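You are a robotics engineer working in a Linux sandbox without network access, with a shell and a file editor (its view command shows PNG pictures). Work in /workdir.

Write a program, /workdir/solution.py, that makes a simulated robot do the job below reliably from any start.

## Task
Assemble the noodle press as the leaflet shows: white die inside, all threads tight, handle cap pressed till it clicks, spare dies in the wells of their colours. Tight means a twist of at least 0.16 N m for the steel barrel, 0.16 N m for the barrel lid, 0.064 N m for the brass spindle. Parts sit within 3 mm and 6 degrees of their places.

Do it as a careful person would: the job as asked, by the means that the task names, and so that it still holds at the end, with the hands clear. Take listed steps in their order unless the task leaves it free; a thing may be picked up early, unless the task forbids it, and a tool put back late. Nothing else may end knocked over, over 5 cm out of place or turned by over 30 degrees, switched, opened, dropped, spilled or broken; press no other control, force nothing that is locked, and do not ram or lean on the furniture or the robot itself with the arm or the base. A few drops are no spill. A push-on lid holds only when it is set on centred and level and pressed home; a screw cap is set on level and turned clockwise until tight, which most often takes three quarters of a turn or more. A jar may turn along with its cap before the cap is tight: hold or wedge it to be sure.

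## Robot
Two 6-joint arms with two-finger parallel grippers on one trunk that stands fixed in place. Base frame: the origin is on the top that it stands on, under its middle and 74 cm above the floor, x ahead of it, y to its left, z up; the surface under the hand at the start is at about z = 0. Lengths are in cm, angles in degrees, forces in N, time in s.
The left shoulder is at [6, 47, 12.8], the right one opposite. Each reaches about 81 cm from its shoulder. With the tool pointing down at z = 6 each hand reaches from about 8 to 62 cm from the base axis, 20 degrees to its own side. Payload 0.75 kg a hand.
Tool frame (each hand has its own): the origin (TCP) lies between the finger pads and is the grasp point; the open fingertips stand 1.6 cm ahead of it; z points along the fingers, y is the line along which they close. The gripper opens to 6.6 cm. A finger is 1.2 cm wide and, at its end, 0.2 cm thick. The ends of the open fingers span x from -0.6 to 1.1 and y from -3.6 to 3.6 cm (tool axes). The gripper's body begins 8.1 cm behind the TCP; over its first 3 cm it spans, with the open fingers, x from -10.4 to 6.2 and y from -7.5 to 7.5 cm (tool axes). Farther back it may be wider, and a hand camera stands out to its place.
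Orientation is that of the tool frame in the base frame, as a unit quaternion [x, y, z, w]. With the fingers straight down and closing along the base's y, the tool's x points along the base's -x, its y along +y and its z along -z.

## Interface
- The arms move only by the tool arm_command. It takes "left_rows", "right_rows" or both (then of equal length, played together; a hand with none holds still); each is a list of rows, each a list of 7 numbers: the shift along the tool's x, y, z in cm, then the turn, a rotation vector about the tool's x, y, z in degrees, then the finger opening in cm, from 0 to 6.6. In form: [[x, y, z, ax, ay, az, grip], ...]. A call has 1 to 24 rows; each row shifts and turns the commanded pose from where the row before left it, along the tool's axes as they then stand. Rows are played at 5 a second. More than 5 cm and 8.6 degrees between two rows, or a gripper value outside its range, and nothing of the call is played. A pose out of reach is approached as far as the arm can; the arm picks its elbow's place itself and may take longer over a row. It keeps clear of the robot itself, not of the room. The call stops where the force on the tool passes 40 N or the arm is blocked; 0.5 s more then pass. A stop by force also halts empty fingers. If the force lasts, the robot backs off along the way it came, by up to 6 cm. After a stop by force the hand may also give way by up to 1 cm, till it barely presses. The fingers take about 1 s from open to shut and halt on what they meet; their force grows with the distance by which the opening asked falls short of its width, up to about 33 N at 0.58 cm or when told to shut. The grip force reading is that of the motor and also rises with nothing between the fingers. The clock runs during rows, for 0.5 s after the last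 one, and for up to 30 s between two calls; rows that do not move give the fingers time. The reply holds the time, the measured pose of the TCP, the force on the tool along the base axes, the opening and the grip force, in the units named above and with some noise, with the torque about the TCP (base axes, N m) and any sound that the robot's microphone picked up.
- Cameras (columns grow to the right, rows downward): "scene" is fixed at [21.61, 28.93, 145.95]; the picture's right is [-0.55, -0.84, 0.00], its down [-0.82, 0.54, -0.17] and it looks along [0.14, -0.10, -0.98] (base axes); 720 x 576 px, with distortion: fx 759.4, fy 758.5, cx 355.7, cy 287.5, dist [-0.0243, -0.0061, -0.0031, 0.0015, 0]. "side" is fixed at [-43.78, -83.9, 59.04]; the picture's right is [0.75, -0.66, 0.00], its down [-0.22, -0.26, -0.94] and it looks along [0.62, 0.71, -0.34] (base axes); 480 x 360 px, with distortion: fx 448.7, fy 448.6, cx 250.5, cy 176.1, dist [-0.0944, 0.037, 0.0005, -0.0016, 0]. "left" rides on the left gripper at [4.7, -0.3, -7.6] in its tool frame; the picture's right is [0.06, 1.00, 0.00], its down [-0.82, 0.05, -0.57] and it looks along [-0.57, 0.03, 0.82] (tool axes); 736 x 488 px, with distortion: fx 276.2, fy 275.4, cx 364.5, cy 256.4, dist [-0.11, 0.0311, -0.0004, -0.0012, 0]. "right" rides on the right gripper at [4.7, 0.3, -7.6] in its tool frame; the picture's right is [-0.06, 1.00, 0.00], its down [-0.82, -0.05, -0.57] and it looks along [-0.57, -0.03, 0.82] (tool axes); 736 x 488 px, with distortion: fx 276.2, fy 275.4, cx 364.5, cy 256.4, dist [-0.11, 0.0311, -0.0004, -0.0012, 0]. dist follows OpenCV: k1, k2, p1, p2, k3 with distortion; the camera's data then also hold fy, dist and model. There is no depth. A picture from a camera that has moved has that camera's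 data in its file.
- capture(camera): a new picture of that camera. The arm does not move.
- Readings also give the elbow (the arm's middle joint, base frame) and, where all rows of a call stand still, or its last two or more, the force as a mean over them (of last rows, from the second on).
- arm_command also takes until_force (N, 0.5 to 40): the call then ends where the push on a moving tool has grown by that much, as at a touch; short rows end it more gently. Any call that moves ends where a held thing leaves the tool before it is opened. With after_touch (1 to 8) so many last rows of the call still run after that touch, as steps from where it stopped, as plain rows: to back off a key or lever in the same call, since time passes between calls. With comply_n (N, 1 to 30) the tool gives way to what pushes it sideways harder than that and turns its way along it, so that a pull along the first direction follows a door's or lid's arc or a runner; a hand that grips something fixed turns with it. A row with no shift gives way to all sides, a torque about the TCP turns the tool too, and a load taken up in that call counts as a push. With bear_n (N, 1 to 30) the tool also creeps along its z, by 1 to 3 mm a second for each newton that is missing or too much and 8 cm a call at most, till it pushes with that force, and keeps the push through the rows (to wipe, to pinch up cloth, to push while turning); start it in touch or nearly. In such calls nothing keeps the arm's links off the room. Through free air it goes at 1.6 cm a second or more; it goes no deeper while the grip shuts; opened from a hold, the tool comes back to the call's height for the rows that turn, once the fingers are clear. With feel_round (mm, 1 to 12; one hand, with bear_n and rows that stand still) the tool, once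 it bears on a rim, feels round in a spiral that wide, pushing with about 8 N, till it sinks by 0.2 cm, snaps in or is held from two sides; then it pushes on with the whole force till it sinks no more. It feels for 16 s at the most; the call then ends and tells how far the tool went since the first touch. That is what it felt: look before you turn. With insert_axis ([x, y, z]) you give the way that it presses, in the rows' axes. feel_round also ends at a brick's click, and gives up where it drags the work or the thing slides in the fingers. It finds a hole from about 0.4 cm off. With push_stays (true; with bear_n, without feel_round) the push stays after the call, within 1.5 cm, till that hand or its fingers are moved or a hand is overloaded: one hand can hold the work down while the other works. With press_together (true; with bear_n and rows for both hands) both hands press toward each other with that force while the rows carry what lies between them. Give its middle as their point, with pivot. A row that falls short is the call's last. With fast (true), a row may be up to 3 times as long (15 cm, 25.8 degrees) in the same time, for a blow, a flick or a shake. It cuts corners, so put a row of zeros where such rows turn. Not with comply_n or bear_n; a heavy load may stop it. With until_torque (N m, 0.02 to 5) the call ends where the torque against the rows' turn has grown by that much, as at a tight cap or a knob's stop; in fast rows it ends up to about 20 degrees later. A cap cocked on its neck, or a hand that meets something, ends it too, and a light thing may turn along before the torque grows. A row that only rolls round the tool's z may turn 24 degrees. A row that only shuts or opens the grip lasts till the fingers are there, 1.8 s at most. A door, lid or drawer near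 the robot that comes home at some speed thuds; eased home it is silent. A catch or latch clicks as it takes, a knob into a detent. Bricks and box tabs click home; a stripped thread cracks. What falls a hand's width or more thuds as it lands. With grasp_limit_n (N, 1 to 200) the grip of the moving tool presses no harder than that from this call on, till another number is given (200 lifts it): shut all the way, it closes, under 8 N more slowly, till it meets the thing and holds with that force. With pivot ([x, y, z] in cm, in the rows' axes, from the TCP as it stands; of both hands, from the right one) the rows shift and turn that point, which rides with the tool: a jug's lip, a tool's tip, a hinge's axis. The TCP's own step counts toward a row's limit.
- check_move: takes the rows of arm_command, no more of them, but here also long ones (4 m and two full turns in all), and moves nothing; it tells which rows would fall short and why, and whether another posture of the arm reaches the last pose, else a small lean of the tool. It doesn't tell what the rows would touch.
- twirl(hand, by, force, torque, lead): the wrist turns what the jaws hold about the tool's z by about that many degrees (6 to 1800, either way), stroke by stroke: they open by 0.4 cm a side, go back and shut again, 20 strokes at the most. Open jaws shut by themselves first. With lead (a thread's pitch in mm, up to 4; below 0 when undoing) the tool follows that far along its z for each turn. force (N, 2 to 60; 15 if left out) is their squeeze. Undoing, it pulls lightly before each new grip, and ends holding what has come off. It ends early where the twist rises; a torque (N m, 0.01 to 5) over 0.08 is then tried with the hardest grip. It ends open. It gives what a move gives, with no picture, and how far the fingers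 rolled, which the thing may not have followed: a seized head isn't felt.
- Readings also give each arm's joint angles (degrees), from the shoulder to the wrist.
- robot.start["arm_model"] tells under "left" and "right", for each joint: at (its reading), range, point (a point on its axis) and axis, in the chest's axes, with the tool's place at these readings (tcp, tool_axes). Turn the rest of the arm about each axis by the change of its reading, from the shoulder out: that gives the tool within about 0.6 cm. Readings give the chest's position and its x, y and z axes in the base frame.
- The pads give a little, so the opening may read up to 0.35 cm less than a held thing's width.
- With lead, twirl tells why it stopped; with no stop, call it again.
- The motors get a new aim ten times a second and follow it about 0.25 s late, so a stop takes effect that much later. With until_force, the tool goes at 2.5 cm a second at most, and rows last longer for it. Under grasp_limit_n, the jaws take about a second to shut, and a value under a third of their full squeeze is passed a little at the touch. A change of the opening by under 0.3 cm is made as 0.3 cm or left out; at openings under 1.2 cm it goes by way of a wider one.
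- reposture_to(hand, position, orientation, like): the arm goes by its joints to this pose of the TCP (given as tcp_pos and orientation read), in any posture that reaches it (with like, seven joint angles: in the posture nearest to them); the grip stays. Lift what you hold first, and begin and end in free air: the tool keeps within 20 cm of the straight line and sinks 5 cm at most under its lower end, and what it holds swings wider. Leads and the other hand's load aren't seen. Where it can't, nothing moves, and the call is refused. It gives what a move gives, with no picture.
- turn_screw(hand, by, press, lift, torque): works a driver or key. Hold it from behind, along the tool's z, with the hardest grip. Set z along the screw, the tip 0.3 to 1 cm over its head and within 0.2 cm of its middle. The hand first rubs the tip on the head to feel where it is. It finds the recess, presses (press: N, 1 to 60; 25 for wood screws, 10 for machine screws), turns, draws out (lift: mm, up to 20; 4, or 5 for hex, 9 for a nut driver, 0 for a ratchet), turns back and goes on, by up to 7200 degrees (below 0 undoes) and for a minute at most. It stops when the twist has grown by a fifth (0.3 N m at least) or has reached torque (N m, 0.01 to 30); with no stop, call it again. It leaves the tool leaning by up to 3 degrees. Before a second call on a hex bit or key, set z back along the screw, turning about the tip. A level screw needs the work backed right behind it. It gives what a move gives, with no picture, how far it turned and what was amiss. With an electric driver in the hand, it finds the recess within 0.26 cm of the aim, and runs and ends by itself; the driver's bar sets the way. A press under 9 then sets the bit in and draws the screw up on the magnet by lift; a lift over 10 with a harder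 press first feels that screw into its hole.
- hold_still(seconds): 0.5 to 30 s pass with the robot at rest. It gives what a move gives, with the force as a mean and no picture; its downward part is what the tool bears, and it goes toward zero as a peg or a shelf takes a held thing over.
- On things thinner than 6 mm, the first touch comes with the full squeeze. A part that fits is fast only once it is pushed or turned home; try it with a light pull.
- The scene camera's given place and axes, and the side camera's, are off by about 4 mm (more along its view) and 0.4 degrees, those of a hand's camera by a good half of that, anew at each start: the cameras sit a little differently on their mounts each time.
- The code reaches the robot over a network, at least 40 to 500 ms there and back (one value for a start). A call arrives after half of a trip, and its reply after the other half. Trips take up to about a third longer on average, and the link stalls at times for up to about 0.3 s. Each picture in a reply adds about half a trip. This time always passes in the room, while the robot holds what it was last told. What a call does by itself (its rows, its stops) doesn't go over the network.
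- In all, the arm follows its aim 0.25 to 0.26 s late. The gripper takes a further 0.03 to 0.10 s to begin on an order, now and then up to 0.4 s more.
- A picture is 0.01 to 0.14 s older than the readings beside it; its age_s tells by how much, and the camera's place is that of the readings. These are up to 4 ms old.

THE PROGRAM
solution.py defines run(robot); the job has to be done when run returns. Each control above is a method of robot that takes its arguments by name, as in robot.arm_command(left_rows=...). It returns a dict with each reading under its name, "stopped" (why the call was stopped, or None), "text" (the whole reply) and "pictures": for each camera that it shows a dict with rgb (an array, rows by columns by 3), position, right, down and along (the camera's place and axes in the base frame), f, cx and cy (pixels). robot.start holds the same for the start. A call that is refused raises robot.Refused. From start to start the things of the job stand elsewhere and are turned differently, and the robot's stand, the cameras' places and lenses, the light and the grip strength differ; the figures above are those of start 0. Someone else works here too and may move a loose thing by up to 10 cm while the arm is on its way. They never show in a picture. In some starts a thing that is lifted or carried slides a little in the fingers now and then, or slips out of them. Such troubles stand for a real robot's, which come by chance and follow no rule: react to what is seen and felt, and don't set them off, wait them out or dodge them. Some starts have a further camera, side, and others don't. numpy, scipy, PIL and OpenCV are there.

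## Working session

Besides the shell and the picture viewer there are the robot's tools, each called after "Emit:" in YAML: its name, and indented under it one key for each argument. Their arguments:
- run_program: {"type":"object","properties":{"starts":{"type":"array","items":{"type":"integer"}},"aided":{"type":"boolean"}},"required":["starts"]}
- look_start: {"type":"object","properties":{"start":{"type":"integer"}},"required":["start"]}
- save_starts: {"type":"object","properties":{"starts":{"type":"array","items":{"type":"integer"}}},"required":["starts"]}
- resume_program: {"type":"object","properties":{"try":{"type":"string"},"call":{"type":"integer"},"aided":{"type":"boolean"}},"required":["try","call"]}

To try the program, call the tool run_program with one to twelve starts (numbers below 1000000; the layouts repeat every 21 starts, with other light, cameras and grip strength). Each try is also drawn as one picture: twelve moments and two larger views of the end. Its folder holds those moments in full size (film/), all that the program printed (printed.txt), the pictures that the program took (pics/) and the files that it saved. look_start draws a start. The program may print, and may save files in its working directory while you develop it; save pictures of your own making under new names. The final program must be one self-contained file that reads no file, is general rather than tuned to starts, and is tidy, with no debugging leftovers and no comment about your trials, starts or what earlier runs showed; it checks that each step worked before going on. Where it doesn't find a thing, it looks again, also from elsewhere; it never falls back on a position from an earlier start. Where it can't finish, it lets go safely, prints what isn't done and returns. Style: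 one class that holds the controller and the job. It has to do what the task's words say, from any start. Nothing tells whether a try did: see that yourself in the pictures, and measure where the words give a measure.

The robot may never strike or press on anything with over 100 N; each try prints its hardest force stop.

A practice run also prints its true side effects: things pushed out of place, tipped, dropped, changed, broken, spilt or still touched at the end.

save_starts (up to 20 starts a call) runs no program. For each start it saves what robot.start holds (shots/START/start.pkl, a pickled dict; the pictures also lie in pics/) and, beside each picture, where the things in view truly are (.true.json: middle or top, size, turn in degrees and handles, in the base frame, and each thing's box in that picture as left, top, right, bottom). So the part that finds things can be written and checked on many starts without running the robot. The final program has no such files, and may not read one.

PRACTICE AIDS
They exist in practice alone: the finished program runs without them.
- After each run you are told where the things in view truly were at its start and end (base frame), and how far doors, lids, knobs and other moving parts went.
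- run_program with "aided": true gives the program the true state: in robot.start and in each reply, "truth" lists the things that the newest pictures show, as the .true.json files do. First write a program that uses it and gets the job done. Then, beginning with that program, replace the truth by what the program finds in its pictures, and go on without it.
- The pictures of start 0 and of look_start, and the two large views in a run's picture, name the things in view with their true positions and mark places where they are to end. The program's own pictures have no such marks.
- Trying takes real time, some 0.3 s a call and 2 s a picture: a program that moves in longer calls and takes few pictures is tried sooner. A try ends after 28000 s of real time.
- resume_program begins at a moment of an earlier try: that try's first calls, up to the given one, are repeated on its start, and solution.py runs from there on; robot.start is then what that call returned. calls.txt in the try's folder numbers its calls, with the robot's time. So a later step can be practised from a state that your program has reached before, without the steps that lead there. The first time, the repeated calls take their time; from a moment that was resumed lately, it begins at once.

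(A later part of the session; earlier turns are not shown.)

```bash
cd /workdir && cat src/h_job.py
```

```text
    # ------------------------------------------------------------ planning

    def seat(self, part):
        """The pose that a part has in the finished press."""
        if part is self.foot or part.done:
            return part.T
        return self.seat(part.carrier) @ part.place

    @staticmethod
    def efforts(arm, part, T, above=0.0, final=False):
        """How awkward a part at T is for an arm: for each grip, and each turn that leaves the part as it was."""
        poses = T[..., None, :, :] @ symmetries(part.kind)
        costs = np.full((len(GRIPS[part.kind]), *poses.shape[:-2]), np.inf)
        for cost, grip in zip(costs, GRIPS[part.kind]):
            tried = (poses[..., 2, :3] @ grip.T[:3, 2] < -0.2) & (grip.firm or not final)
            tools = poses[tried] @ grip.T
            cost[tried] = strain(arm, tools) + strain(arm, shift(z=above) @ tools) + (tilt(tools @ DOWN) / 60) ** 2 + grip.cost / 2
            if final and part.kind in THREADS:
                cost[tried] += strain(arm, poses[tried] @ rz(-40) @ grip.T) / 4
        return costs

    def offers(self, arm, part, T, above=0.0, also=(), final=False):
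        """For each grip on a part at T, the least cost at which the hand keeps clear, and the pose of the part for it.

        After tries that failed, the costs are shuffled a little so that another grip gets its turn.
        """
        poses, costs = T @ symmetries(part.kind), self.efforts(arm, part, T, above, final)
        obstacles = [*self.obstacles(arm, part, other_arm=False), *also]
        for cost, grip in zip(costs, GRIPS[part.kind]):
            tried, room = cost < 4.5, np.full(len(cost), -1.0)
            if tried.any():
                tools = poses[tried] @ grip.T
                q = inverse(arm, np.vstack([tools, tools @ shift(z=-3)]))
                room[tried] = self.clearance(arm, q, grip.opening, obstacles).reshape(2, -1).min(0)
            cost += np.where(room > 0.03, 0.6 * np.maximum(1 - room / 0.6, 0) ** 2, np.inf)
        costs += 0.3 * part.tries * np.random.default_rng(part.tries).random(costs.shape)
        return costs.min(1), poses[costs.argmin(1)]

    def placings(self, part, also=()):
        """For each arm that may mount a part, its offers at the part's place.  The left arm builds the press itself."""
        goal = shift(z=part.rest) @ self.seat(part)
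        return [(arm, *self.offers(arm, part, goal, part.depth + 0.4, also, final=True))
                for arm in (self.arms if part.tint in WELLS else [self.left])]

    def direct(self, part):
        """The cheapest way to carry a part to its place in one grip."""
        best = Record(cost=np.inf)
        for arm, places, ends in self.placings(part):
            picks, starts = self.offers(arm, part, part.T)
            k = (picks + places).argmin()
            if picks[k] + places[k] < best.cost:
                best = Record(cost=picks[k] + places[k], arm=arm, grip=GRIPS[part.kind][k], start=starts[k], goal=ends[k])
        return best

    def free_spots(self, part, also):
        """Poses in which a part lies on a level with room round it, well apart, and what speaks against each."""
        grid = block((4, -34, 0), (58, 50, 0), 0.5).reshape(109, 169, 3)
        inside = -np.max(np.abs(apply(inv(self.board.T), grid)[..., :2]) - [17, 37], -1)
        grid[..., 2] = np.where(inside > 0, 1.2, 0)
        others = [t for t in self.obstacles(self.left, part, self.board, other_arm=False) if t is not TABLE]
        room = np.min([3 * np.abs(inside), *(gaps([*others, *also], grid + [0, 0, z], 6) for z in (0.5, 3))], 0)
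        cells = np.argwhere(np.ones((27, 47))) * 3 + 14
        spots, found = grid[tuple(cells.T)], []
        for R in lies(part.kind):
            T = resting(thing(part.kind, R @ shift(z=-middle(part.kind))), 0)
            rim = apply(T, corners(part))[:, :2] / 0.5
            covered = cells[:, None] + np.unique(np.vstack([share * rim for share in np.linspace(0, 1, 9)]).round(), axis=0)
            spare = room[tuple(np.clip(covered, 0, [108, 168]).astype(int).T)].min(0)
            costs, chosen = 0.8 * np.maximum(1 - spare / 5, 0) ** 2 + norm(spots - part.T[:3, 3]) / 300, []
            for k in np.argsort(costs):
                if spare[k] > 1.2 and all(norm(spots[k] - spots[chosen]) > 4.4):
                    chosen.append(k)
            found += [(shift(*spots[k]) @ T, costs[k]) for k in chosen]
        return found

    def relay(self, part, also=()):
        """The cheapest way to set a part down where it can be carried to its place in one grip."""
        best = Record(cost=np.inf)
        ways = [(T, tipping, 0.6 + drawback) for (T, drawback), tipping in product(self.free_spots(part, also), tippings(part))]
        if not ways:
            return best
        lying, tipped, extra = (np.array(column) for column in zip(*ways))
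        picks = [(arm, *self.offers(arm, part, part.T)) for arm in self.arms]
        for second, place, _ in self.placings(part, also):
            onward = (self.efforts(second, part, lying).min(2) + place[:, None]).min(0)
            for first, pick, starts in [offer for offer in picks if np.isfinite(offer[1]).any()]:
                least = 0.4 * (self.efforts(first, part, lying @ tipped, 1).min(2) + pick[:, None]).min(0) + onward + extra
                for tried, n in enumerate(np.argsort(least)[:60]):
                    if least[n] + 0.03 * tried >= best.cost:
                        break
                    drops, ends = self.offers(first, part, lying[n] @ tipped[n], 1)
                    k = (pick + drops).argmin()
                    cost = 0.4 * (pick[k] + drops[k]) + (self.offers(second, part, lying[n], 0, also)[0] + place).min() + extra[n]
                    if cost < best.cost:
                        best = Record(cost=cost, arm=first, grip=GRIPS[part.kind][k], start=starts[k], goal=ends[k], lie=lying[n])
        return best

    # ------------------------------------------------------------ handling

    def refit(self, part, T, views, spread):
        """Fits a part, from the pose T on, to the views."""
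        there = posed(part, T)
        return fit([there], views, shift(*centre(there)), spread, self.rest_of(part), (7, 4, 2.5, 1.5, 1, 0.7))

    def move(self, arm, T, **options):
        stop = self.slide(arm, T, **options)
        if stop:
            raise Failure('the %s arm was %s' % (arm.side, stop))

    def close_on(self, arm, part, grip):
        """Goes in from the pose in front of a grip and shuts the fingers on the part; tells where it then sits in the hand."""
        tool = part.T @ grip.T
        self.move(arm, tool @ shift(z=-2))
        self.settle(arm, tool @ shift(z=-2), 0.1)
        self.move(arm, tool, pace=0.6, free=False)
        if norm((tool - self.tool(arm))[:3, 3]) > 0.25:
            self.move(arm, tool, free=False)
        if norm((tool - self.tool(arm))[:3, 3]) > 0.6:
            raise Failure('the fingers do not get round the %s' % part.name)
        self.set_grip(arm, 0)
        error = step_of(inv(tool) @ self.tool(arm))
        self.note('grip', part.name, arm.width - grip.width, error)
        if not -0.45 < arm.width - grip.width < 0.35:
            raise Failure('the fingers did not close on the %s' % part.name)
        return inv(grip.T @ nudge(error * [1, 0, 1, 0, 1, 1]))

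    def take(self, plan, part):
        """Looks at a part from close by, grasps it and lifts it."""
        arm, grip = plan.arm, plan.grip
        self.use(arm)
        part.T, arm.grip = plan.start, grip.opening
        self.travel(arm, eased(arm, part.T @ grip.T @ shift(z=-5)))
        found = self.refit(part, part.T, [self.look(arm)], (0.5, 0.5, 0.1, 2, 2, 5))
        self.note('take', part.name, arm.side, 'lean', tilt(part.T @ grip.T @ DOWN), found.score, found.count, found.step)
        if found.score < 0.42:
            raise Failure('the %s is not where it was' % part.name)
        part.T = arm.source = found.motion @ part.T
        arm.hold, arm.held = self.close_on(arm, part, grip), part
        self.move(arm, eased(arm, shift(z=3) @ self.tool(arm)))

    def sight_load(self, arm, view):
        """Corrects where the load sits, as it may slide or swing between the fingers; tells whether it was made out."""
        part, tool = arm.held, self.tool(arm)
        part.T = tool @ arm.hold
        slight = [(0, 0, 0), (0.35, 0, 0), (-0.35, 0, 0), (0, 0.35, 0), (0, -0.35, 0), (0, 0, 8), (0, 0, -8)]
        fits = []
        for starts in (slight, product((-0.7, 0, 0.7), (-0.6, 0, 0.6, 1.2), range(-30, 31, 10))):
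            if not fits or max(f.score for f in fits) < 0.5:
                fits += [fit([part], [view], tool @ shift(z=1), np.array([0.2, 0.05, 0.15, 1, 4, 1.5]) * (1 + abs(pitch) / 15), (),
                             (4, 2.5, 1.5, 1, 0.7, 0.6), (x, 0, z, 0, pitch, 0)) for x, z, pitch in starts]
        found = max(fits, key=lambda f: f.score - 0.1 * norm(f.step[:3]) - 0.005 * norm(f.step[3:]))
        self.note('load', found.score, found.count, found.step, len(fits), arm.width)
        if found.score > 0.36:
            part.T = found.motion @ part.T
            arm.hold = inv(tool) @ part.T
        return found.score > 0.36

    def sight_carrier(self, carrier, views):
        """Corrects the place of the foot or the bridge, with all that it carries; tells by how much."""
        group = [carrier, *(p for p in self.parts if p.done and p.carrier is carrier)]
        found = fit(group, views, carrier.T, [0.25, 0.25, 0.03, 0.1, 0.1, 1], self.rest_of(*group))
        self.note('carrier', carrier.name, found.score, found.count, found.step)
        if found.score < 0.45 or found.count < 60:
            return np.eye(4)
        motion = carrier.T @ nudge(found.step * [1, 1, 0, 0, 0, 1]) @ inv(carrier.T)
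        for t in group:
            t.T = motion @ t.T
        return motion

    def hover(self, arm, goal, height, carrier=None):
        """Brings the load that high over its goal, and corrects by sight; tells where the goal then is."""
        self.travel(arm, eased(arm, shift(z=height + 0.8) @ goal @ inv(arm.hold)))
        view = self.look(arm)
        made_out = self.sight_load(arm, view)
        if carrier:
            goal = self.sight_carrier(carrier, [view]) @ goal
        tool = shift(z=height) @ goal @ inv(arm.hold)
        if carrier and not made_out or not np.isfinite(strain(arm, tool)):
            raise Failure('the %s has slid in the fingers' % arm.held.name)
        self.move(arm, tool, pace=0.5)
        self.settle(arm, tool)
        self.note('over', step_of(inv(goal) @ arm.held.T), 'lean', tilt(tool @ DOWN))
        return goal

    def sink(self, arm, goal, deepest=-0.7):
        """Lowers the load toward its goal till it rests on something; tells how much higher it stays."""
        aimed = height = arm.held.T[2, 3] - goal[2, 3]
        held_up = 0
        while held_up < 2 and (held_up or aimed > deepest):
            aimed, before = aimed if held_up else max(aimed - 0.3, deepest), height
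            self.move(arm, shift(z=aimed) @ goal @ inv(arm.hold), pace=0.2, free=False)
            height = arm.held.T[2, 3] - goal[2, 3]
            self.note('sink', aimed, step_of(inv(goal) @ arm.held.T), arm.force)
            held_up = held_up + 1 if height > max(aimed + 0.35, before - 0.12) else 0
            if held_up and height < 0.2:
                break
        return height

    def wiggle(self, arm, goal, height):
        """Rubs the load round on what it rests on, lightly, so that it may find its way in."""
        shares = np.sin(np.linspace(0, np.pi, 40))
        poses = [shift(z=height - 0.4) @ goal @ shift(*apply(rz(28 * k), [0.22 * share, 0, 0]))
                 @ rz(8 * share * np.sin(k / 3) * (arm.held.kind == 'handle')) for k, share in enumerate(shares)]
        if self.follow(arm, inverse(arm, np.array(poses) @ inv(arm.hold)), pace=0.12, free=False):
            raise Failure('the %s arm was stopped' % arm.side)

    def set_in(self, arm, goal):
        """Lowers the load into its place; where it doesn't go in, lifts it and tries again, then a little aside."""
        part = arm.held
        deepest = 0 if part.kind == 'piston' else -0.7
        for aside in [(0, 0), (0, 0), (0.14, 0), (-0.14, 0), (0, 0.14), (0, -0.14)]:
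            goal = self.hover(arm, goal, part.depth + 0.4, part.carrier)
            height = self.sink(arm, shift(*aside) @ goal, deepest)
            if height > 0.3 and part.kind not in ('pillar', 'spindle'):
                self.wiggle(arm, goal, height)
                height = self.sink(arm, goal, deepest)
            self.note('in', height)
            if height <= 0.3 and self.sight_load(arm, self.look(arm)):
                error = step_of(inv(goal) @ part.T)
                self.note('seated', error)
                if norm(error[:2]) < 0.45 and error[2] < 0.35 and norm(error[3:5]) < 8:
                    return
            self.move(arm, eased(arm, shift(z=goal[2, 3] + part.depth + 1 - part.T[2, 3]) @ self.tool(arm)), free=False)
        raise Failure('the %s does not go into its place' % part.name)

    def let_go(self, arm, width):
        self.move(arm, self.tool(arm), free=False)
        arm.held = None
        self.set_grip(arm, width)
        self.move(arm, eased(arm, self.tool(arm) @ shift(z=-4.5)))

    def put_down(self, arm, goal):
        self.hover(arm, goal, 0.5)
        self.sink(arm, goal)
        self.let_go(arm, min(arm.width + 1.6, OPEN))

    def shift_over(self, plan, part):
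        """Carries a part to a place from which it is easier to mount."""
        self.note('relay', plan.cost, plan.arm.side, plan.goal[:3, 3])
        self.take(plan, part)
        self.put_down(plan.arm, plan.goal)
        part.T = shift(*(part.T - plan.goal)[:2, 3]) @ plan.lie

    # ------------------------------------------------------------ threads

    def swing(self, arm, part, tools, width, most_strain):
        """For each of the tool poses, how far it can be turned clockwise about an upright part's axis."""
        poses = about(part.T[:3, 3], rz(-np.arange(0, 310, 10)))[None] @ tools[:, None]
        q = inverse(arm, poses)
        good = strain(arm, poses) < most_strain
        good[:, 1:] &= np.abs(np.diff(q, axis=1)).max(2) < 30
        good = np.cumprod(good, 1) > 0
        if good.any():
            good[good] = self.clearance(arm, q[good], width, self.obstacles(arm, part)) > 0
        return 10 * (np.cumprod(good, 1).sum(1) - 1)

    def stroke(self, arm, part):
        """Turns a part that the fingers hold as far as the arm can, or till it is tight.

        Tells the angle and whether the part is tight.
        """
        (lead, _, torque), start = THREADS[part.kind], self.tool(arm)
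        span = self.swing(arm, part, start[None], arm.width, 2)[0]
        self.note('stroke', span, 'lean', tilt(start @ DOWN), arm.q)

        def turn_to(goal, **options):
            angles = np.linspace(angle, goal, int(abs(goal - angle) / 3) + 2)
            poses = np.array([shift(z=-0.2 - lead * a / 360) @ about(part.T[:3, 3], rz(-a)) @ start for a in angles])
            stop = self.follow(arm, inverse(arm, poses), pace=1.5, free=False, **options)
            if stop and 'torque' not in stop:
                raise Failure('the %s arm was %s' % (arm.side, stop))
            turned = goal + wrap(heading(start[:, 1]) - heading(self.tool(arm)[:, 1]) - goal, 360)
            self.note('tw', goal, turned, 'z', self.tool(arm)[2, 3], arm.torque, arm.width)
            return turned if stop else goal, bool(stop)

        angle, careful, tight = 0, 0, False
        while angle < span and not tight:
            if careful:
                angle, careful = turn_to(angle + (1.5 if arm.torque[2] > 0.6 * torque else 2.5))[0], careful - 1
            else:
                angle, stopped = turn_to(min(angle + 85, span), until_torque=0.1)
                careful = 3 * stopped
            if arm.torque[2] > 0.1:
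                careful = 3
            tight = arm.torque[2] >= torque
        part.T = shift(z=-lead * angle / 360) @ part.T
        return angle, tight

    def screw(self, arm, part):
        """Turns a part that has been set on its thread, stroke by stroke, till it is tight."""
        choice, total, tight = TWISTS[part.kind], 0, False
        while not tight:
            if total > 360 * THREADS[part.kind][1] + 700:
                raise Failure('the %s does not get tight' % part.name)
            if not arm.held:
                seat = self.seat(part)
                poses = shift(z=max(part.T[2, 3] - seat[2, 3], 0)) @ seat @ symmetries(part.kind)
                tools = np.vstack([poses @ grip.T for grip in choice])
                k = (self.swing(arm, part, tools, choice[0].opening, 0.6) - 2 * tilt(tools @ DOWN)).argmax()
                part.T, arm.grip = poses[k % len(poses)], choice[0].opening
                self.travel(arm, eased(arm, tools[k] @ shift(z=-4.5)))
                self.close_on(arm, part, choice[k // len(poses)])
            arm.held = None
            angle, tight = self.stroke(arm, part)
            total += max(angle, 10)
            self.let_go(arm, choice[0].opening)
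        self.note('tight', total)

    # ------------------------------------------------------------ handle and cap

    def align_handle(self, handle, spindle):
        """Turns the handle's place so that it fits the spindle's hexagon, is easy to reach and lies near the bridge's line."""
        views = self.inspect(self.left, apply(spindle.T, [0, 0, 4.4]), 3)
        level = shift(*spindle.T[:3, 3]) @ rz(heading(spindle.carrier.T[:, 0]))
        fits = {a: fit([thing('hexagon', level @ rz(a))], views, level @ shift(z=4.4), [0.1, 0.1, 0.1, 0.3, 0.3, 3],
                       blurs=(1.5, 1, 0.7, 0.6)) for a in range(-30, 30, 6)}
        best = max(fits, key=lambda a: fits[a].score)
        self.note('hex', np.array([f.score for f in fits.values()]), best, fits[best].step)

        def cost(turn):
            handle.place = shift(*handle.place[:3, 3]) @ rz(turn)
            return self.placings(handle)[0][1].min() + (turn / 70) ** 2
        cost(min(best + fits[best].step[5] + np.array([-60, 0, 60]), key=cost))

    def press_home(self, arm, cap):
        """Bears on the cap with the shut fingertips, ever harder, till it clicks.

        The press stands loose on its pillars, so the joints are led on to keep the tips right over its axis.
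        """
        top = shift(*apply(self.seat(cap), [0, 0, 1.5 + cap.rest]))
        tools = np.array([top @ rz(a) @ rx(lean) @ DOWN @ shift(-0.3, 0, -TIPS)
                          for a in range(0, 360, 15) for lean in leans(40, 5)])
        tool = tools[(strain(arm, shift(z=1.5) @ tools) + (tilt(tools @ DOWN) / 30) ** 2).argmin()]
        self.travel(arm, eased(arm, shift(z=3) @ tool))
        self.set_grip(arm, 0)
        self.move(arm, shift(z=0.7) @ tool)
        self.settle(arm, shift(z=0.7) @ tool)
        self.move(arm, shift(z=-0.2) @ tool, pace=0.3, free=False)
        aim, stop = inverse(arm.nominal, arm.aim), None
        for _ in range(24):
            q, height = arm.q + arm.offset, (self.tool(arm) - tool)[2, 3]
            self.note('press', step_of(inv(top) @ self.tool(arm) @ inv(tool) @ top), arm.force, self.heard)
            if self.heard or stop or arm.force[2] > 34 or height < -0.8:
                break
            lever = (apply(forward(arm, q + 0.1 * np.eye(6)), [0, 0, TIPS]) - apply(self.tool(arm), [0, 0, TIPS]))[:, 2] / 0.1
            aim += 0.8 * (inverse(arm, shift(z=height) @ tool) - q) - 2.2 * lever / STIFFNESS
            stop = self.send(arm, [forward(arm.nominal, aim)] * 2)
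        self.move(arm, shift(z=height) @ tool, free=False)
        self.move(arm, eased(arm, shift(z=3) @ tool))
        self.set_grip(arm, 4)
        if not self.heard:
            raise Failure('the cap does not click')

    # ------------------------------------------------------------ the job

    def sits(self, part, views, higher=0.0):
        """Whether the views show a part in its place, or at most so much higher."""
        self.sight_carrier(part.carrier, views)
        fits = [self.refit(part, shift(z=z) @ self.seat(part), views, (0.3, 0.3, 0.2, 3, 3, 3)) for z in {0, higher / 2, higher}]
        found = max(fits, key=lambda f: f.score)
        self.note('sits', part.name, found.score, found.count, found.step)
        return (found.score > 0.42 and norm(found.step[:2]) < 0.25 and -0.3 < found.step[2] < 0.22
                and norm(found.step[3:]) < (3 if part.kind == 'die' else 4.5))

    def check(self, arm, part, higher=0.0):
        """Looks whether a part is in its place; in doubt, from three more sides.

        If it is not, it gets the pose in which it lies askew on that place, or none.
        """
        if self.sits(part, [self.look(arm)], higher):
            return True
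        seat = self.seat(part)
        views = self.inspect(arm, centre(posed(part, seat)), 3)
        if self.sits(part, views, higher):
            return True
        starts = [shift(*apply(rz(way), [aside, 0, 0])) @ about(seat[:3, 3], rz(way) @ ry(lean) @ rz(-way)) @ shift(z=z) @ seat
                  for way, (aside, lean), z in product(range(0, 360, 60), ((0.2, -6), (0.7, -15), (0.1, 12), (0.8, 0)),
                                                       (0.2, part.rest + part.depth / 2, part.rest + part.depth))]
        fits = [self.refit(part, T, views, (0.4, 0.4, 0.4, 8, 8, 8)) for T in starts]
        k = np.argmax([found.score for found in fits])
        part.T = levelled(part.kind, fits[k].motion @ starts[k]) if fits[k].score > 0.52 else None
        self.note('askew', part.name, fits[k].score, step_of(inv(seat) @ fits[k].motion @ starts[k]))
        return False

    def clear_the_way(self):
        """Moves the parts that the press would shut in while they can still be reached."""
        press = []
        for part in self.parts:
            if part.T is not None and not part.set_on and press:
                now, then = (min(self.offers(arm, part, part.T, 0, also)[0].min() for arm in self.arms) for also in ((), press))
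                if then > now + 0.8:
                    plan = self.relay(part, press)
                    if np.isfinite(plan.cost):
                        self.at_hand = part
                        self.shift_over(plan, part)
            press.append(posed(part, self.seat(part)))

    def bring(self, part):
        """Sets a part onto its place, by way of another place if no grip serves both ends well; tells with which arm."""
        if part.kind == 'handle':
            self.align_handle(part, self.named('spindle'))
        plan = self.direct(part)
        self.note('direct', part.name, plan.cost)
        if plan.cost > 1.6:
            relay = self.relay(part)
            if relay.cost < plan.cost:
                self.shift_over(relay, part)
                plan = self.direct(part)
        if not np.isfinite(plan.cost):
            raise Failure('there is no way to grasp the %s' % part.name)
        self.take(plan, part)
        self.heard = ''
        self.set_in(plan.arm, plan.goal)
        part.set_on = True
        if part.kind not in THREADS:
            self.let_go(plan.arm, plan.grip.opening)
        return plan.arm

    def mount(self, part):
        """Does one step of the leaflet, and checks it."""
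        self.at_hand = part
        if part.T is None:
            self.find(part, centre(posed(part, self.seat(part))) if part.tries else None)
        arm = self.left if part.set_on else self.bring(part)
        self.use(arm)
        if part.kind in THREADS:
            self.screw(arm, part)
        if part.kind == 'cap' and not self.heard:
            if not self.check(arm, part, part.rest):
                raise Failure('the cap is not on the spindle')
            self.press_home(arm, part)
        if not self.check(arm, part):
            raise Failure('the %s does not sit in its place' % part.name)
        part.T, part.done = self.seat(part), True

    def free_hands(self):
        """Puts back what a hand still holds, or else opens it and draws it back."""
        for arm in self.arms:
            if arm.held:
                self.set_grip(arm, 0)
            if arm.held and arm.width > 0.15 and not arm.held.set_on:
                try:
                    self.put_down(arm, arm.source)
                except Failure as trouble:
                    print('While putting back: %s.' % trouble)
            if arm.held or arm.grip < 0.1:
                arm.held = None
                self.set_grip(arm, min(arm.width + 1.4, OPEN))
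            if not arm.parked:
                self.slide(arm, eased(arm, self.tool(arm) @ shift(z=-3)), free=False)

    def recover(self):
        """After a trouble, frees the hands and finds out where the part at hand is."""
        part = self.at_hand
        self.free_hands()
        last = None if part.T is None else centre(part)
        if part.set_on:
            part.set_on = self.check(self.left, part, part.rest)
        elif last is not None:
            self.find(part, last)
        part.tries += last is None or part.T is None or norm(centre(part) - last) < 1

    def work(self):
        """Takes the steps in their order, and each one anew after a trouble."""
        troubles, in_trouble = 0, False
        while not all(part.done for part in self.parts):
            try:
                if in_trouble:
                    self.recover()
                in_trouble = False
                if not self.parts[0].set_on:
                    self.clear_the_way()
                self.mount(next(part for part in self.parts if not part.done))
            except Failure as trouble:
                troubles, in_trouble = troubles + 1, True
                print('Trouble: %s.' % trouble)
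                self.note('TROUBLE', trouble)
                if troubles > 24 or self.at_hand.tries > 5:
                    raise

    def assemble(self):
        """Does the job, takes the hands clear, and tells what isn't done."""
        for stage in ((self.get_bearings, self.work), (self.free_hands,), (self.withdraw,)):
            try:
                for action in stage:
                    action()
            except (Failure, self.robot.Refused) as trouble:
                print('Giving up: %s.' % trouble)
        undone = [part.name for part in self.parts if not part.done]
        print('Not done: %s.' % ', '.join(undone) if undone else 'The press is assembled.')
```

```bash
cd /workdir && cat src/g_control.py
```

```text
class Failure(Exception):
    """A step did not come out as it should."""


class NoodlePress:
    """The controller of both arms, and the job."""

    def __init__(self, robot):
        self.robot = robot
        self.left, self.right = self.arms = [self.make_arm(side) for side in ('left', 'right')]
        self.foot, self.board = thing('foot'), thing('board')
        self.parts = [thing(kind, None, tint, carrier=carrier, place=place, rest=rest, depth=depth,
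                            set_on=False, done=False, tries=0)
                      for kind, tint, carrier, place, rest, depth in STEPS]
        self.things = [self.foot, self.board, *self.parts, *(thing('holder', None, 'wood') for _ in range(3))]
        for part in self.parts:
            part.carrier = self.named(part.carrier)
        self.room, self.unseen, self.sights, self.heard, self.at_hand = [], [ANYTHING], [], '', self.parts[0]

    def named(self, name):
        return next(t for t in self.things if t.name == name)

    def other(self, arm):
        return self.right if arm is self.left else self.left

    def rest_of(self, *but):
        return [t for t in self.things if t.T is not None and not any(t is b for b in but)]

    # ------------------------------------------------------------ readings

    def make_arm(self, side):
        start = self.robot.start
        model = start['arm_model'][side]
        joints = np.array([*(model['point'][k] for k in (1, 3, 5)), model['tcp']])
        arm = Record(side=side, shoulder=np.round(joints[0] + start['chest position'], 1),
                     lengths=norm(np.diff(joints, axis=0)), offset=np.zeros(6), remount=np.zeros(6),
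                     grip=OPEN, held=None, hold=None, parked=False)
        arm.root = shift(*arm.shoulder)
        arm.nominal = Record(root=arm.root, lengths=arm.lengths)
        self.read(arm, start)
        self.relax(arm)
        arm.lens = make_view(start['pictures'][side])
        arm.mount = inv(arm.aim) @ arm.lens.T
        arm.base = fixture('base', lathe([(0, 0), (11, 0), (11, 2.5), (6.5, 4), (6.5, 16), (0, 16)],
                                         shift(*arm.shoulder[:2])))
        return arm

    @staticmethod
    def read(arm, reply):
        T = shift(*reply[arm.side + '_tcp_pos'])
        T[:3, :3] = Rotation.from_quat(reply[arm.side + '_orientation']).as_matrix()
        arm.q, arm.width = inverse(arm.nominal, T), reply[arm.side + '_width']
        arm.force, arm.torque = np.array(reply[arm.side + '_force']), np.array(reply[arm.side + '_torque'])

    @staticmethod
    def tool(arm):
        """The true pose of an arm's tool."""
        return forward(arm, arm.q + arm.offset)

    def call(self, arm, control, **arguments):
        reply = getattr(self.robot, control)(**arguments)
        for each in self.arms:
            self.read(each, reply)
        self.heard += str(reply.get('heard') or '')
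        if arm.held:
            arm.held.T = self.tool(arm) @ arm.hold
        return reply

    # ------------------------------------------------------------ moving

    def send(self, arm, aims, **options):
        """Plays commanded poses, one a row; tells why the arm stopped, if it did."""
        rows, T = [], arm.aim
        for aim in aims:
            step = step_of(inv(T) @ aim)
            count = int(max(norm(step[:3]) / 4.8, norm(step[3:]) / 8.3)) + 1
            for A in [between(T, aim, (k + 1) / count) for k in range(count)]:
                row = step_of(inv(T) @ A).round(2)      # the robot takes two decimals
                rows.append([*map(float, row), float(arm.grip)])
                T = T @ nudge(row)
        for k in range(0, len(rows), 24):
            reply = self.call(arm, 'arm_command', **{arm.side + '_rows': rows[k:k + 24]}, **options)
            if reply['stopped']:
                self.relax(arm)
                return reply['stopped']
        arm.aim = T
        return None

    @staticmethod
    def relax(arm):
        """After a stop, the arm is aimed at where it stands."""
        arm.aim, arm.moves = forward(arm.nominal, arm.q), 0

    def follow(self, arm, path, pace=2.6, rest=1, free=True, **options):
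        """Runs along true joint angles at pace cm a row, leading each joint by its sag and friction.

        In free air, what the joints miss at the end corrects the reckoning of where the arm is aimed.
        """
        steps = step_of(inv(forward(arm, path[:-1])) @ forward(arm, path[1:]))
        way = np.r_[0, np.cumsum(np.maximum(norm(steps[:, :3]), norm(steps[:, 3:]) / 2.8) + 1e-9)]
        count = int(way[-1] / pace) + 1
        shares = np.ones(count) if count < 3 else np.r_[0.5, np.ones(count - 1), 0.5, 0.15]
        marks = way[-1] * np.cumsum(shares) / shares.sum()
        aims, last, play = [], arm.q, np.zeros(6)
        for q in np.stack([np.interp(marks, way, angles) for angles in path.T], 1) - arm.offset:
            play, last = np.clip(play + (q - last) / 0.1, -1, 1), q
            aims.append(forward(arm.nominal, q + trail(q, play)))
        stop = self.send(arm, aims + rest * aims[-1:] + [forward(arm.nominal, q + trail(q, 0))], **options)
        if free and not stop:
            arm.moves += 1
            miss = np.clip(q - arm.q, -1, 1) * np.abs(play)
            arm.aim = forward(arm.nominal, inverse(arm.nominal, arm.aim) - max(1 / (arm.moves + 1), 0.15) * miss)
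        return stop

    def slide(self, arm, T, pace=1.0, **options):
        """Moves the tool straight to T."""
        return self.follow(arm, straight_line(arm, self.tool(arm), T), pace, **options)

    def settle(self, arm, T, within=0.05, tries=6):
        """Brings the tool to T in free air, closely in all but height."""
        for _ in range(tries):
            now = self.tool(arm)
            miss = (T - now)[:3, 3]
            if norm(miss[:2]) < within and abs(miss[2]) < 0.4 and norm(step_of(inv(now) @ T)[3:]) < 0.7:
                return
            if self.slide(arm, shift(z=-miss[2]) @ T if abs(miss[2]) < 0.4 else T, rest=2):
                raise Failure('the arm was stopped')

    def set_grip(self, arm, width, **options):
        arm.grip = float(np.clip(width, 0, OPEN))
        self.send(arm, [arm.aim] * 2, **options)

    # ------------------------------------------------------------ keeping clear

    def obstacles(self, arm, *but, other_arm=True):
        other = self.other(arm)
        elbow, wrist, tool = links(other, other.q + other.offset)
        fore = lathe([(0, 0), (5, 0), (5, other.lengths[1]), (0, other.lengths[1])], wrist @ shift(z=-other.lengths[1]))
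        hand = lathe([(0, -22), (11, -22), (11, -6), (5, 2), (0, 2)], tool)
        return [TABLE, POST, *self.room, *self.unseen, arm.base, other.base,
                *other_arm * [fixture('other arm', fore, hand)], *self.rest_of(arm.held, *but)]

    @staticmethod
    def clearance(arm, q, width, obstacles, load=None):
        """For each set of true joint angles, the room round hand, forearm and the points of a load."""
        elbow, wrist, tool = links(arm, q)
        balls = hand_balls(width)
        if load is not None:
            balls = np.vstack([balls, np.c_[load, np.zeros(len(load))]])
        fore = np.linspace(elbow[:, :3, 3], wrist[:, :3, 3], 6, axis=1)
        points = np.concatenate([apply(tool, balls[:, :3]), fore], 1)
        return (gaps(obstacles, points, 7) - np.r_[balls[:, 3], np.full(6, 4.5)]).min(1)

    @staticmethod
    def raised(arm, T, height, reach, swerve):
        """T at that height, swung toward the middle, and drawn in till the wrist is within reach of the shoulder."""
        T = about(arm.shoulder, rz(-swerve * np.sign(arm.shoulder[1]))) @ shift(z=max(height - T[2, 3], 0)) @ T
        way = T[:3, 3] - arm.lengths[2] * T[:3, 2] - arm.shoulder
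        beyond = norm(way[:2]) - np.sqrt(max(reach ** 2 - way[2] ** 2, 400))
        return shift(*-max(beyond, 0) * unit(way[:2])) @ T

    def route(self, arm, goal):
        """The lowest way to goal that keeps clear, as true joint angles, or None."""
        if not np.isfinite(strain(arm, goal)):
            return None
        start, obstacles = self.tool(arm), self.obstacles(arm)
        load = apply(arm.hold, corners(arm.held)) if arm.held else None
        width = max(arm.width, arm.grip)
        ends = self.clearance(arm, inverse(arm, np.array([start, goal])), width, obstacles, load)
        best = -1, None
        for swerve, height, reach in [(0, 0, 60), *product((0, 20, -20), (6, 9, 12, 16, 20, 24, 28), (59.5, 52, 44))]:
            stops = inverse(arm, np.array([start, *(self.raised(arm, T, height, reach, swerve) for T in (start, goal)), goal]))
            if height and not np.isfinite(strain(arm, forward(arm, stops[1:3]))).all():
                continue
            path = np.vstack([joint_line(a, b) for a, b in zip(stops, stops[1:])])
            tips = forward(arm, path)[:, :3, 3]
            need = np.minimum(1.8, np.minimum(*(room - 0.15 + 0.3 * norm(tips - end)
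                                                for room, end in zip(ends, tips[[0, -1]]))))
            spare = (self.clearance(arm, path, width, obstacles, load) - need).min()
            if spare >= 0:
                return path
            if spare > best[0]:
                best = spare, path
        return best[1]

    def reach(self, arm, goal):
        """Moves the tool to goal if there is a clear way; tells whether there was one."""
        path = self.route(arm, goal)
        stop = path is not None and self.follow(arm, path)
        if stop:
            raise Failure('the %s arm was %s' % (arm.side, stop))
        return path is not None

    def travel(self, arm, goal):
        if not self.reach(arm, goal):
            raise Failure('there is no clear way for the %s arm' % arm.side)

    def park(self, arm):
        way = -np.sign(arm.shoulder[1]) * 14
        self.travel(arm, shift(*arm.shoulder[:2], 20) @ rz(way) @ shift(23) @ DOWN)
        arm.parked = True

    def withdraw(self):
        for arm in self.arms:
            if not arm.parked:
                self.park(arm)

    def use(self, arm):
        if not self.other(arm).parked:
            self.park(self.other(arm))
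        arm.parked = False

    # ------------------------------------------------------------ looking

    @staticmethod
    def camera(arm, q):
        """The true pose of a hand's camera at the read joint angles q."""
        return forward(arm, q + arm.offset) @ arm.mount @ nudge(arm.remount)

    def look(self, arm):
        """A view from a hand's camera, with the fingers masked."""
        view = make_view(self.robot.capture(camera=arm.side)['pictures'][arm.side])
        view.q = arm.q = inverse(arm.nominal, view.T @ inv(arm.mount))
        view.T, view.arm = self.camera(arm, view.q), arm
        view.free = finger_mask(posed(view, arm.mount @ nudge(arm.remount)), arm.width)
        return view

    def outlooks(self, arm, target, distances, leans=(0, 15, 30, 45)):
        """Tool poses in reach and in free air whose camera has target in the open part of its picture."""
        turns = np.array([rz(a) @ ry(lean) @ rz(b) @ DOWN for lean in leans
                          for a in range(0, 360, 30 if lean else 360) for b in range(0, 360, 30)])
        poses = np.vstack([shift(*target) @ turns @ shift(*-apply(arm.mount, d * unit(np.array([0, -0.42, 1]))))
                           for d in distances])
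        poses = poses[strain(arm, poses) < 0.8]
        if len(poses):
            poses = poses[self.clearance(arm, inverse(arm, poses), OPEN, self.obstacles(arm)) > 2]
        return poses

    def inspect(self, arm, point, count):
        """Views of a point from close by and from unlike sides."""
        self.use(arm)
        poses, views = self.outlooks(arm, point, (14, 17), (0, 15, 30)), []
        while len(poses) and len(views) < count:
            eyes = apply(poses, arm.mount[:3, 3])
            apart = np.min([np.full(len(eyes), 9), *(norm(eyes - view.T[:3, 3]) for view in views)], 0)
            k = (apart - norm(eyes - point) / 2 - 3 * strain(arm, poses) - tilt(poses @ DOWN) / 15
                 - norm(inverse(arm, poses) - arm.q) / 100).argmax()
            if self.reach(arm, poses[k]):
                views.append(self.look(arm))
            poses = np.delete(poses, k, 0)
        return views

    def find_foot_and_board(self):
        """In the scene, the foot is the largest blue patch, with its wells to one side; the board is the wood round it."""
        view = make_view(self.robot.capture(camera='scene')['pictures']['scene'])
        grid = block((5, -50, 2), (75, 60, 2), CELL).reshape(351, 551, 3)
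        red, green, blue = sample(view.image, pixels(view, grid)).transpose(2, 0, 1)
        is_blue = (blue > 1.3 * red + 4) & (blue > green)
        plate, wood = (largest_patch(mask) for mask in (is_blue, (red > 1.15 * green) & (green > 1.2 * blue)))
        wells = cv2.erode(np.uint8(plate & ~is_blue), np.ones((7, 7))) > 0
        if plate.sum() * CELL ** 2 < 220 or wood.sum() * CELL ** 2 < 1800 or not wells.any():
            return
        middle_of_plate = grid[plate].mean(0)
        foot = shift(*middle_of_plate[:2], 1.2) @ rz(heading(middle_of_plate - grid[wells].mean(0))) @ shift(2.9)
        place, size, yaw = cv2.minAreaRect(np.float32(grid[wood][:, :2]))
        board = shift(*place) @ rz(wrap(yaw + 90 * (size[0] > size[1]), 180))
        for t, T in ((self.foot, foot), (self.board, board)):
            t.T = fit([posed(t, T)], [view], T, [2, 2, 1e-3, 1e-3, 1e-3, 10], blurs=(6, 4, 2.5, 1.5, 1)).motion @ T

    def sight_foot(self, arm):
        """Looks at the foot and adds what that tells about the arm to the calibration."""
        view = self.look(arm)
        if sum(s.arm is arm for s in self.sights) < 3:
            aim_view(view, [self.foot], 70)
        found = fit([self.foot], [view], view.T, [1.5, 1.5, 1.5, 4, 4, 4], blurs=(8, 5, 3, 2, 1.2, 0.8, 0.6))
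        if found.score > 0.55 and found.count > 120:
            doubt = inv(found.information) + np.diag([0.03, 0.03, 0.03, 0.08, 0.08, 0.08]) ** 2
            self.sights.append(Record(arm=arm, view=view, q=view.q, weight=np.linalg.cholesky(inv(doubt)).T,
                                      seen=inv(view.T) @ found.motion @ self.foot.T))
            self.calibrate()

    def calibrate(self):
        """Fits the joints' offsets, the cameras' mounts, the arms' bases and the foot's place to the sights of it."""
        spread = np.r_[2, 2, 5, np.tile(np.ravel(DOUBTS), 2)]

        def misfit(x):
            values = x * spread
            self.foot.T = self.rough_foot @ shift(*values[:2]) @ rz(values[2])
            for arm, (offset, remount, root) in zip(self.arms, values[3:].reshape(2, 3, 6)):
                arm.offset, arm.remount, arm.root = offset, remount, arm.nominal.root @ nudge(root)
            steps = step_of(np.array([inv(self.camera(s.arm, s.q)) @ self.foot.T @ inv(s.seen) for s in self.sights]))
            return np.r_[x, np.ravel([s.weight @ step for s, step in zip(self.sights, steps)])]
        self.fitted = least_squares(misfit, self.fitted, loss='soft_l1', f_scale=3, max_nfev=12).x
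        misfit(self.fitted)

    def learn_arm(self, arm, wanted=9):
        """Looks at the foot from postures as unlike as they can be."""
        poses = self.outlooks(arm, apply(self.foot.T, [-3, 0, PLATE]), (21, 27))
        q = inverse(arm, poses) * [1.5, 1.5, 1, 1, 1, 0.4]
        distance = norm(q - q[strain(arm, poses).argmin()])
        chosen = [distance.argmin()]
        while len(chosen) < min(wanted + 4, len(poses)):
            chosen.append(distance.argmax())
            distance = np.minimum(distance, norm(q - q[chosen[-1]]))
        order, rest = chosen[:1], chosen[1:wanted]
        while rest:
            order.append(min(rest, key=lambda k: norm(q[k] - q[order[-1]])))
            rest.remove(order[-1])
        for k in order + chosen[wanted:]:
            if self.reach(arm, poses[k]):
                self.sight_foot(arm)
            if sum(s.arm is arm for s in self.sights) >= wanted:
                return
        if sum(s.arm is arm for s in self.sights) < 5:
            raise Failure('the %s camera does not make out the foot' % arm.side)

    def survey(self, arm, points, views, distance=27, times=3, most=12):
        """Adds views from this hand till each of the points on its side has been seen so many times."""
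        points = points[(points[:, 1] > self.foot.T[1, 3] - 5) == (arm is self.left)]
        if not len(points):
            return
        self.use(arm)
        targets = points[np.unique((points[:, :2] / 11).round(), axis=0, return_index=True)[1]]
        poses = np.vstack([self.outlooks(arm, target, [distance], (0, 20, 35))[::3] for target in targets])
        if not len(poses):
            return
        lens = posed(arm.lens, arm.mount)
        lens.free = finger_mask(lens, OPEN)
        seen = np.array([worth(posed(lens, T @ arm.mount), points) for T in poses])
        need = times - sum((worth(view, points) for view in views), np.zeros(len(points)))
        q, chosen = inverse(arm, poses) * [1.5, 1.5, 1, 0.7, 0.7, 0.5], []
        while len(chosen) < most:
            gain = seen @ np.maximum(need, 0)
            for k in chosen:
                gain *= np.minimum(norm(poses[:, :3, 3] - poses[k, :3, 3]) / 8, 1)
            if gain.max() < 0.03 * len(points):
                break
            chosen.append(gain.argmax())
            need = need - seen[chosen[-1]]
        here = arm.q * [1.5, 1.5, 1, 0.7, 0.7, 0.5]
        while chosen:
            k = min(chosen, key=lambda k: norm(q[k] - here))
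            chosen.remove(k)
            here = q[k]
            if self.reach(arm, poses[k]):
                views.append(self.look(arm))

    def ground(self, low, high):
        """Points all over the free table and board between two corners."""
        points = block((*low, 1.2), (*high, 1.2), 3.5)
        return points[gaps([POST, *self.room, self.left.base, self.right.base], points) > 1]

    def search(self, parts, views, low, high):
        """Finds the parts in the views, each where it fits best; one that isn't found has no pose."""
        for part in parts:
            part.T = None
        views = [without(view, [self.foot, self.board]) for view in views]
        volume = edge_volume(views, low - 3, high + 3, 9)
        free = gaps(self.room, volume.grid + [0, 0, 0.3], 1) > 0
        off_board = gaps([posed(self.board, shift(z=-30) @ self.board.T @ np.diag([1, 1, 50, 1]))], volume.grid)
        levels = [(0, free & (off_board > -2)), (1.2, off_board < 2)]
        explained = [self.foot, self.board]
        for part in parts:
            known = self.rest_of()
            for t in known:
                if not any(t is e for e in explained):
                    explain(volume, t)
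                    explained.append(t)
            part.score = 0.42
            tried = stances(part.kind, heading(self.board.T[:, 0]))
            sunk = [(0.2, off_board < 0), (1.2, off_board < 0)]
            for poses in candidates(volume, part.kind, tried, sunk if part.kind == 'holder' else levels, 7):
                if has_tint(posed(part, poses[0]), best_views(views, centre(posed(part, poses[0]))), known):
                    score, T = locate(part, poses, views, known)
                    if score > part.score and self.lies_well(posed(part, T), known):
                        part.score, part.T = score, T
                if part.score > 0.68:
                    break

    def lies_well(self, part, known):
        """Whether a part at its pose rests on something, and is not sunk into anything."""
        if part.kind == 'holder':
            return tilt(part.T) < 8 and gaps([t for t in known if t is not self.board], centre(part) + [[0, 0, 0.9]]) > 0.8
        return -0.55 < gaps([TABLE, *known], apply(part.T, corners(part))).min() < 0.55

    def get_bearings(self):
        """Calibrates both arms on the foot, and finds the board and all that lies about."""
        self.withdraw()
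        for _ in range(3):
            if self.foot.T is None:
                self.find_foot_and_board()
        if self.foot.T is None:
            raise Failure('the foot and its board are not in view')
        self.rough_foot, self.fitted = self.foot.T, np.zeros(39)
        self.room, views = surroundings(self.board.T), []
        round_board = self.board.T[:2, 3] + np.outer([-1, 1], [24, 43])
        for arm in self.arms:
            self.use(arm)
            self.learn_arm(arm)
            views += [s.view for s in self.sights if s.arm is arm]
            self.survey(arm, self.ground(*round_board), views)
        for view in views:
            view.T = self.camera(view.arm, view.q)
        T = shift(*(self.foot.T - self.rough_foot)[:2, 3]) @ self.board.T
        self.board.T = fit([posed(self.board, T)], views, T, [1, 1, 1e-3, 1e-3, 1e-3, 2], [self.foot],
                           (10, 6, 4, 2, 1)).motion @ T
        self.room = surroundings(self.board.T)
        self.search([t for kind in PLAINEST_FIRST for t in self.things if t.kind == kind], views, *round_board)
        self.unseen, self.sights = [], []

    def find(self, part, near=None):
        """Looks for a part: round a point, if one is given, and then everywhere, twice."""
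        areas = [] if near is None else [np.clip([near[:2] - r, near[:2] + r], *WORK_AREA) for r in (5, 14)]
        part.T, self.unseen = None, [ANYTHING]
        for (low, high), distance in zip([*areas, WORK_AREA, WORK_AREA], (20, 24, 27, 22)[-len(areas) - 2:]):
            views = []
            for arm in sorted(self.arms, key=lambda arm: arm.parked):
                self.survey(arm, self.ground(low, high), views, distance)
            self.search([part], views, low, high)
            self.note('find', part.name, len(views), part.score, part.T is not None and (centre(part), tilt(part.T)))
            if part.T is not None:
                self.unseen = []
                return
        part.tries += 2
        raise Failure('the %s is not to be found' % part.name)
```

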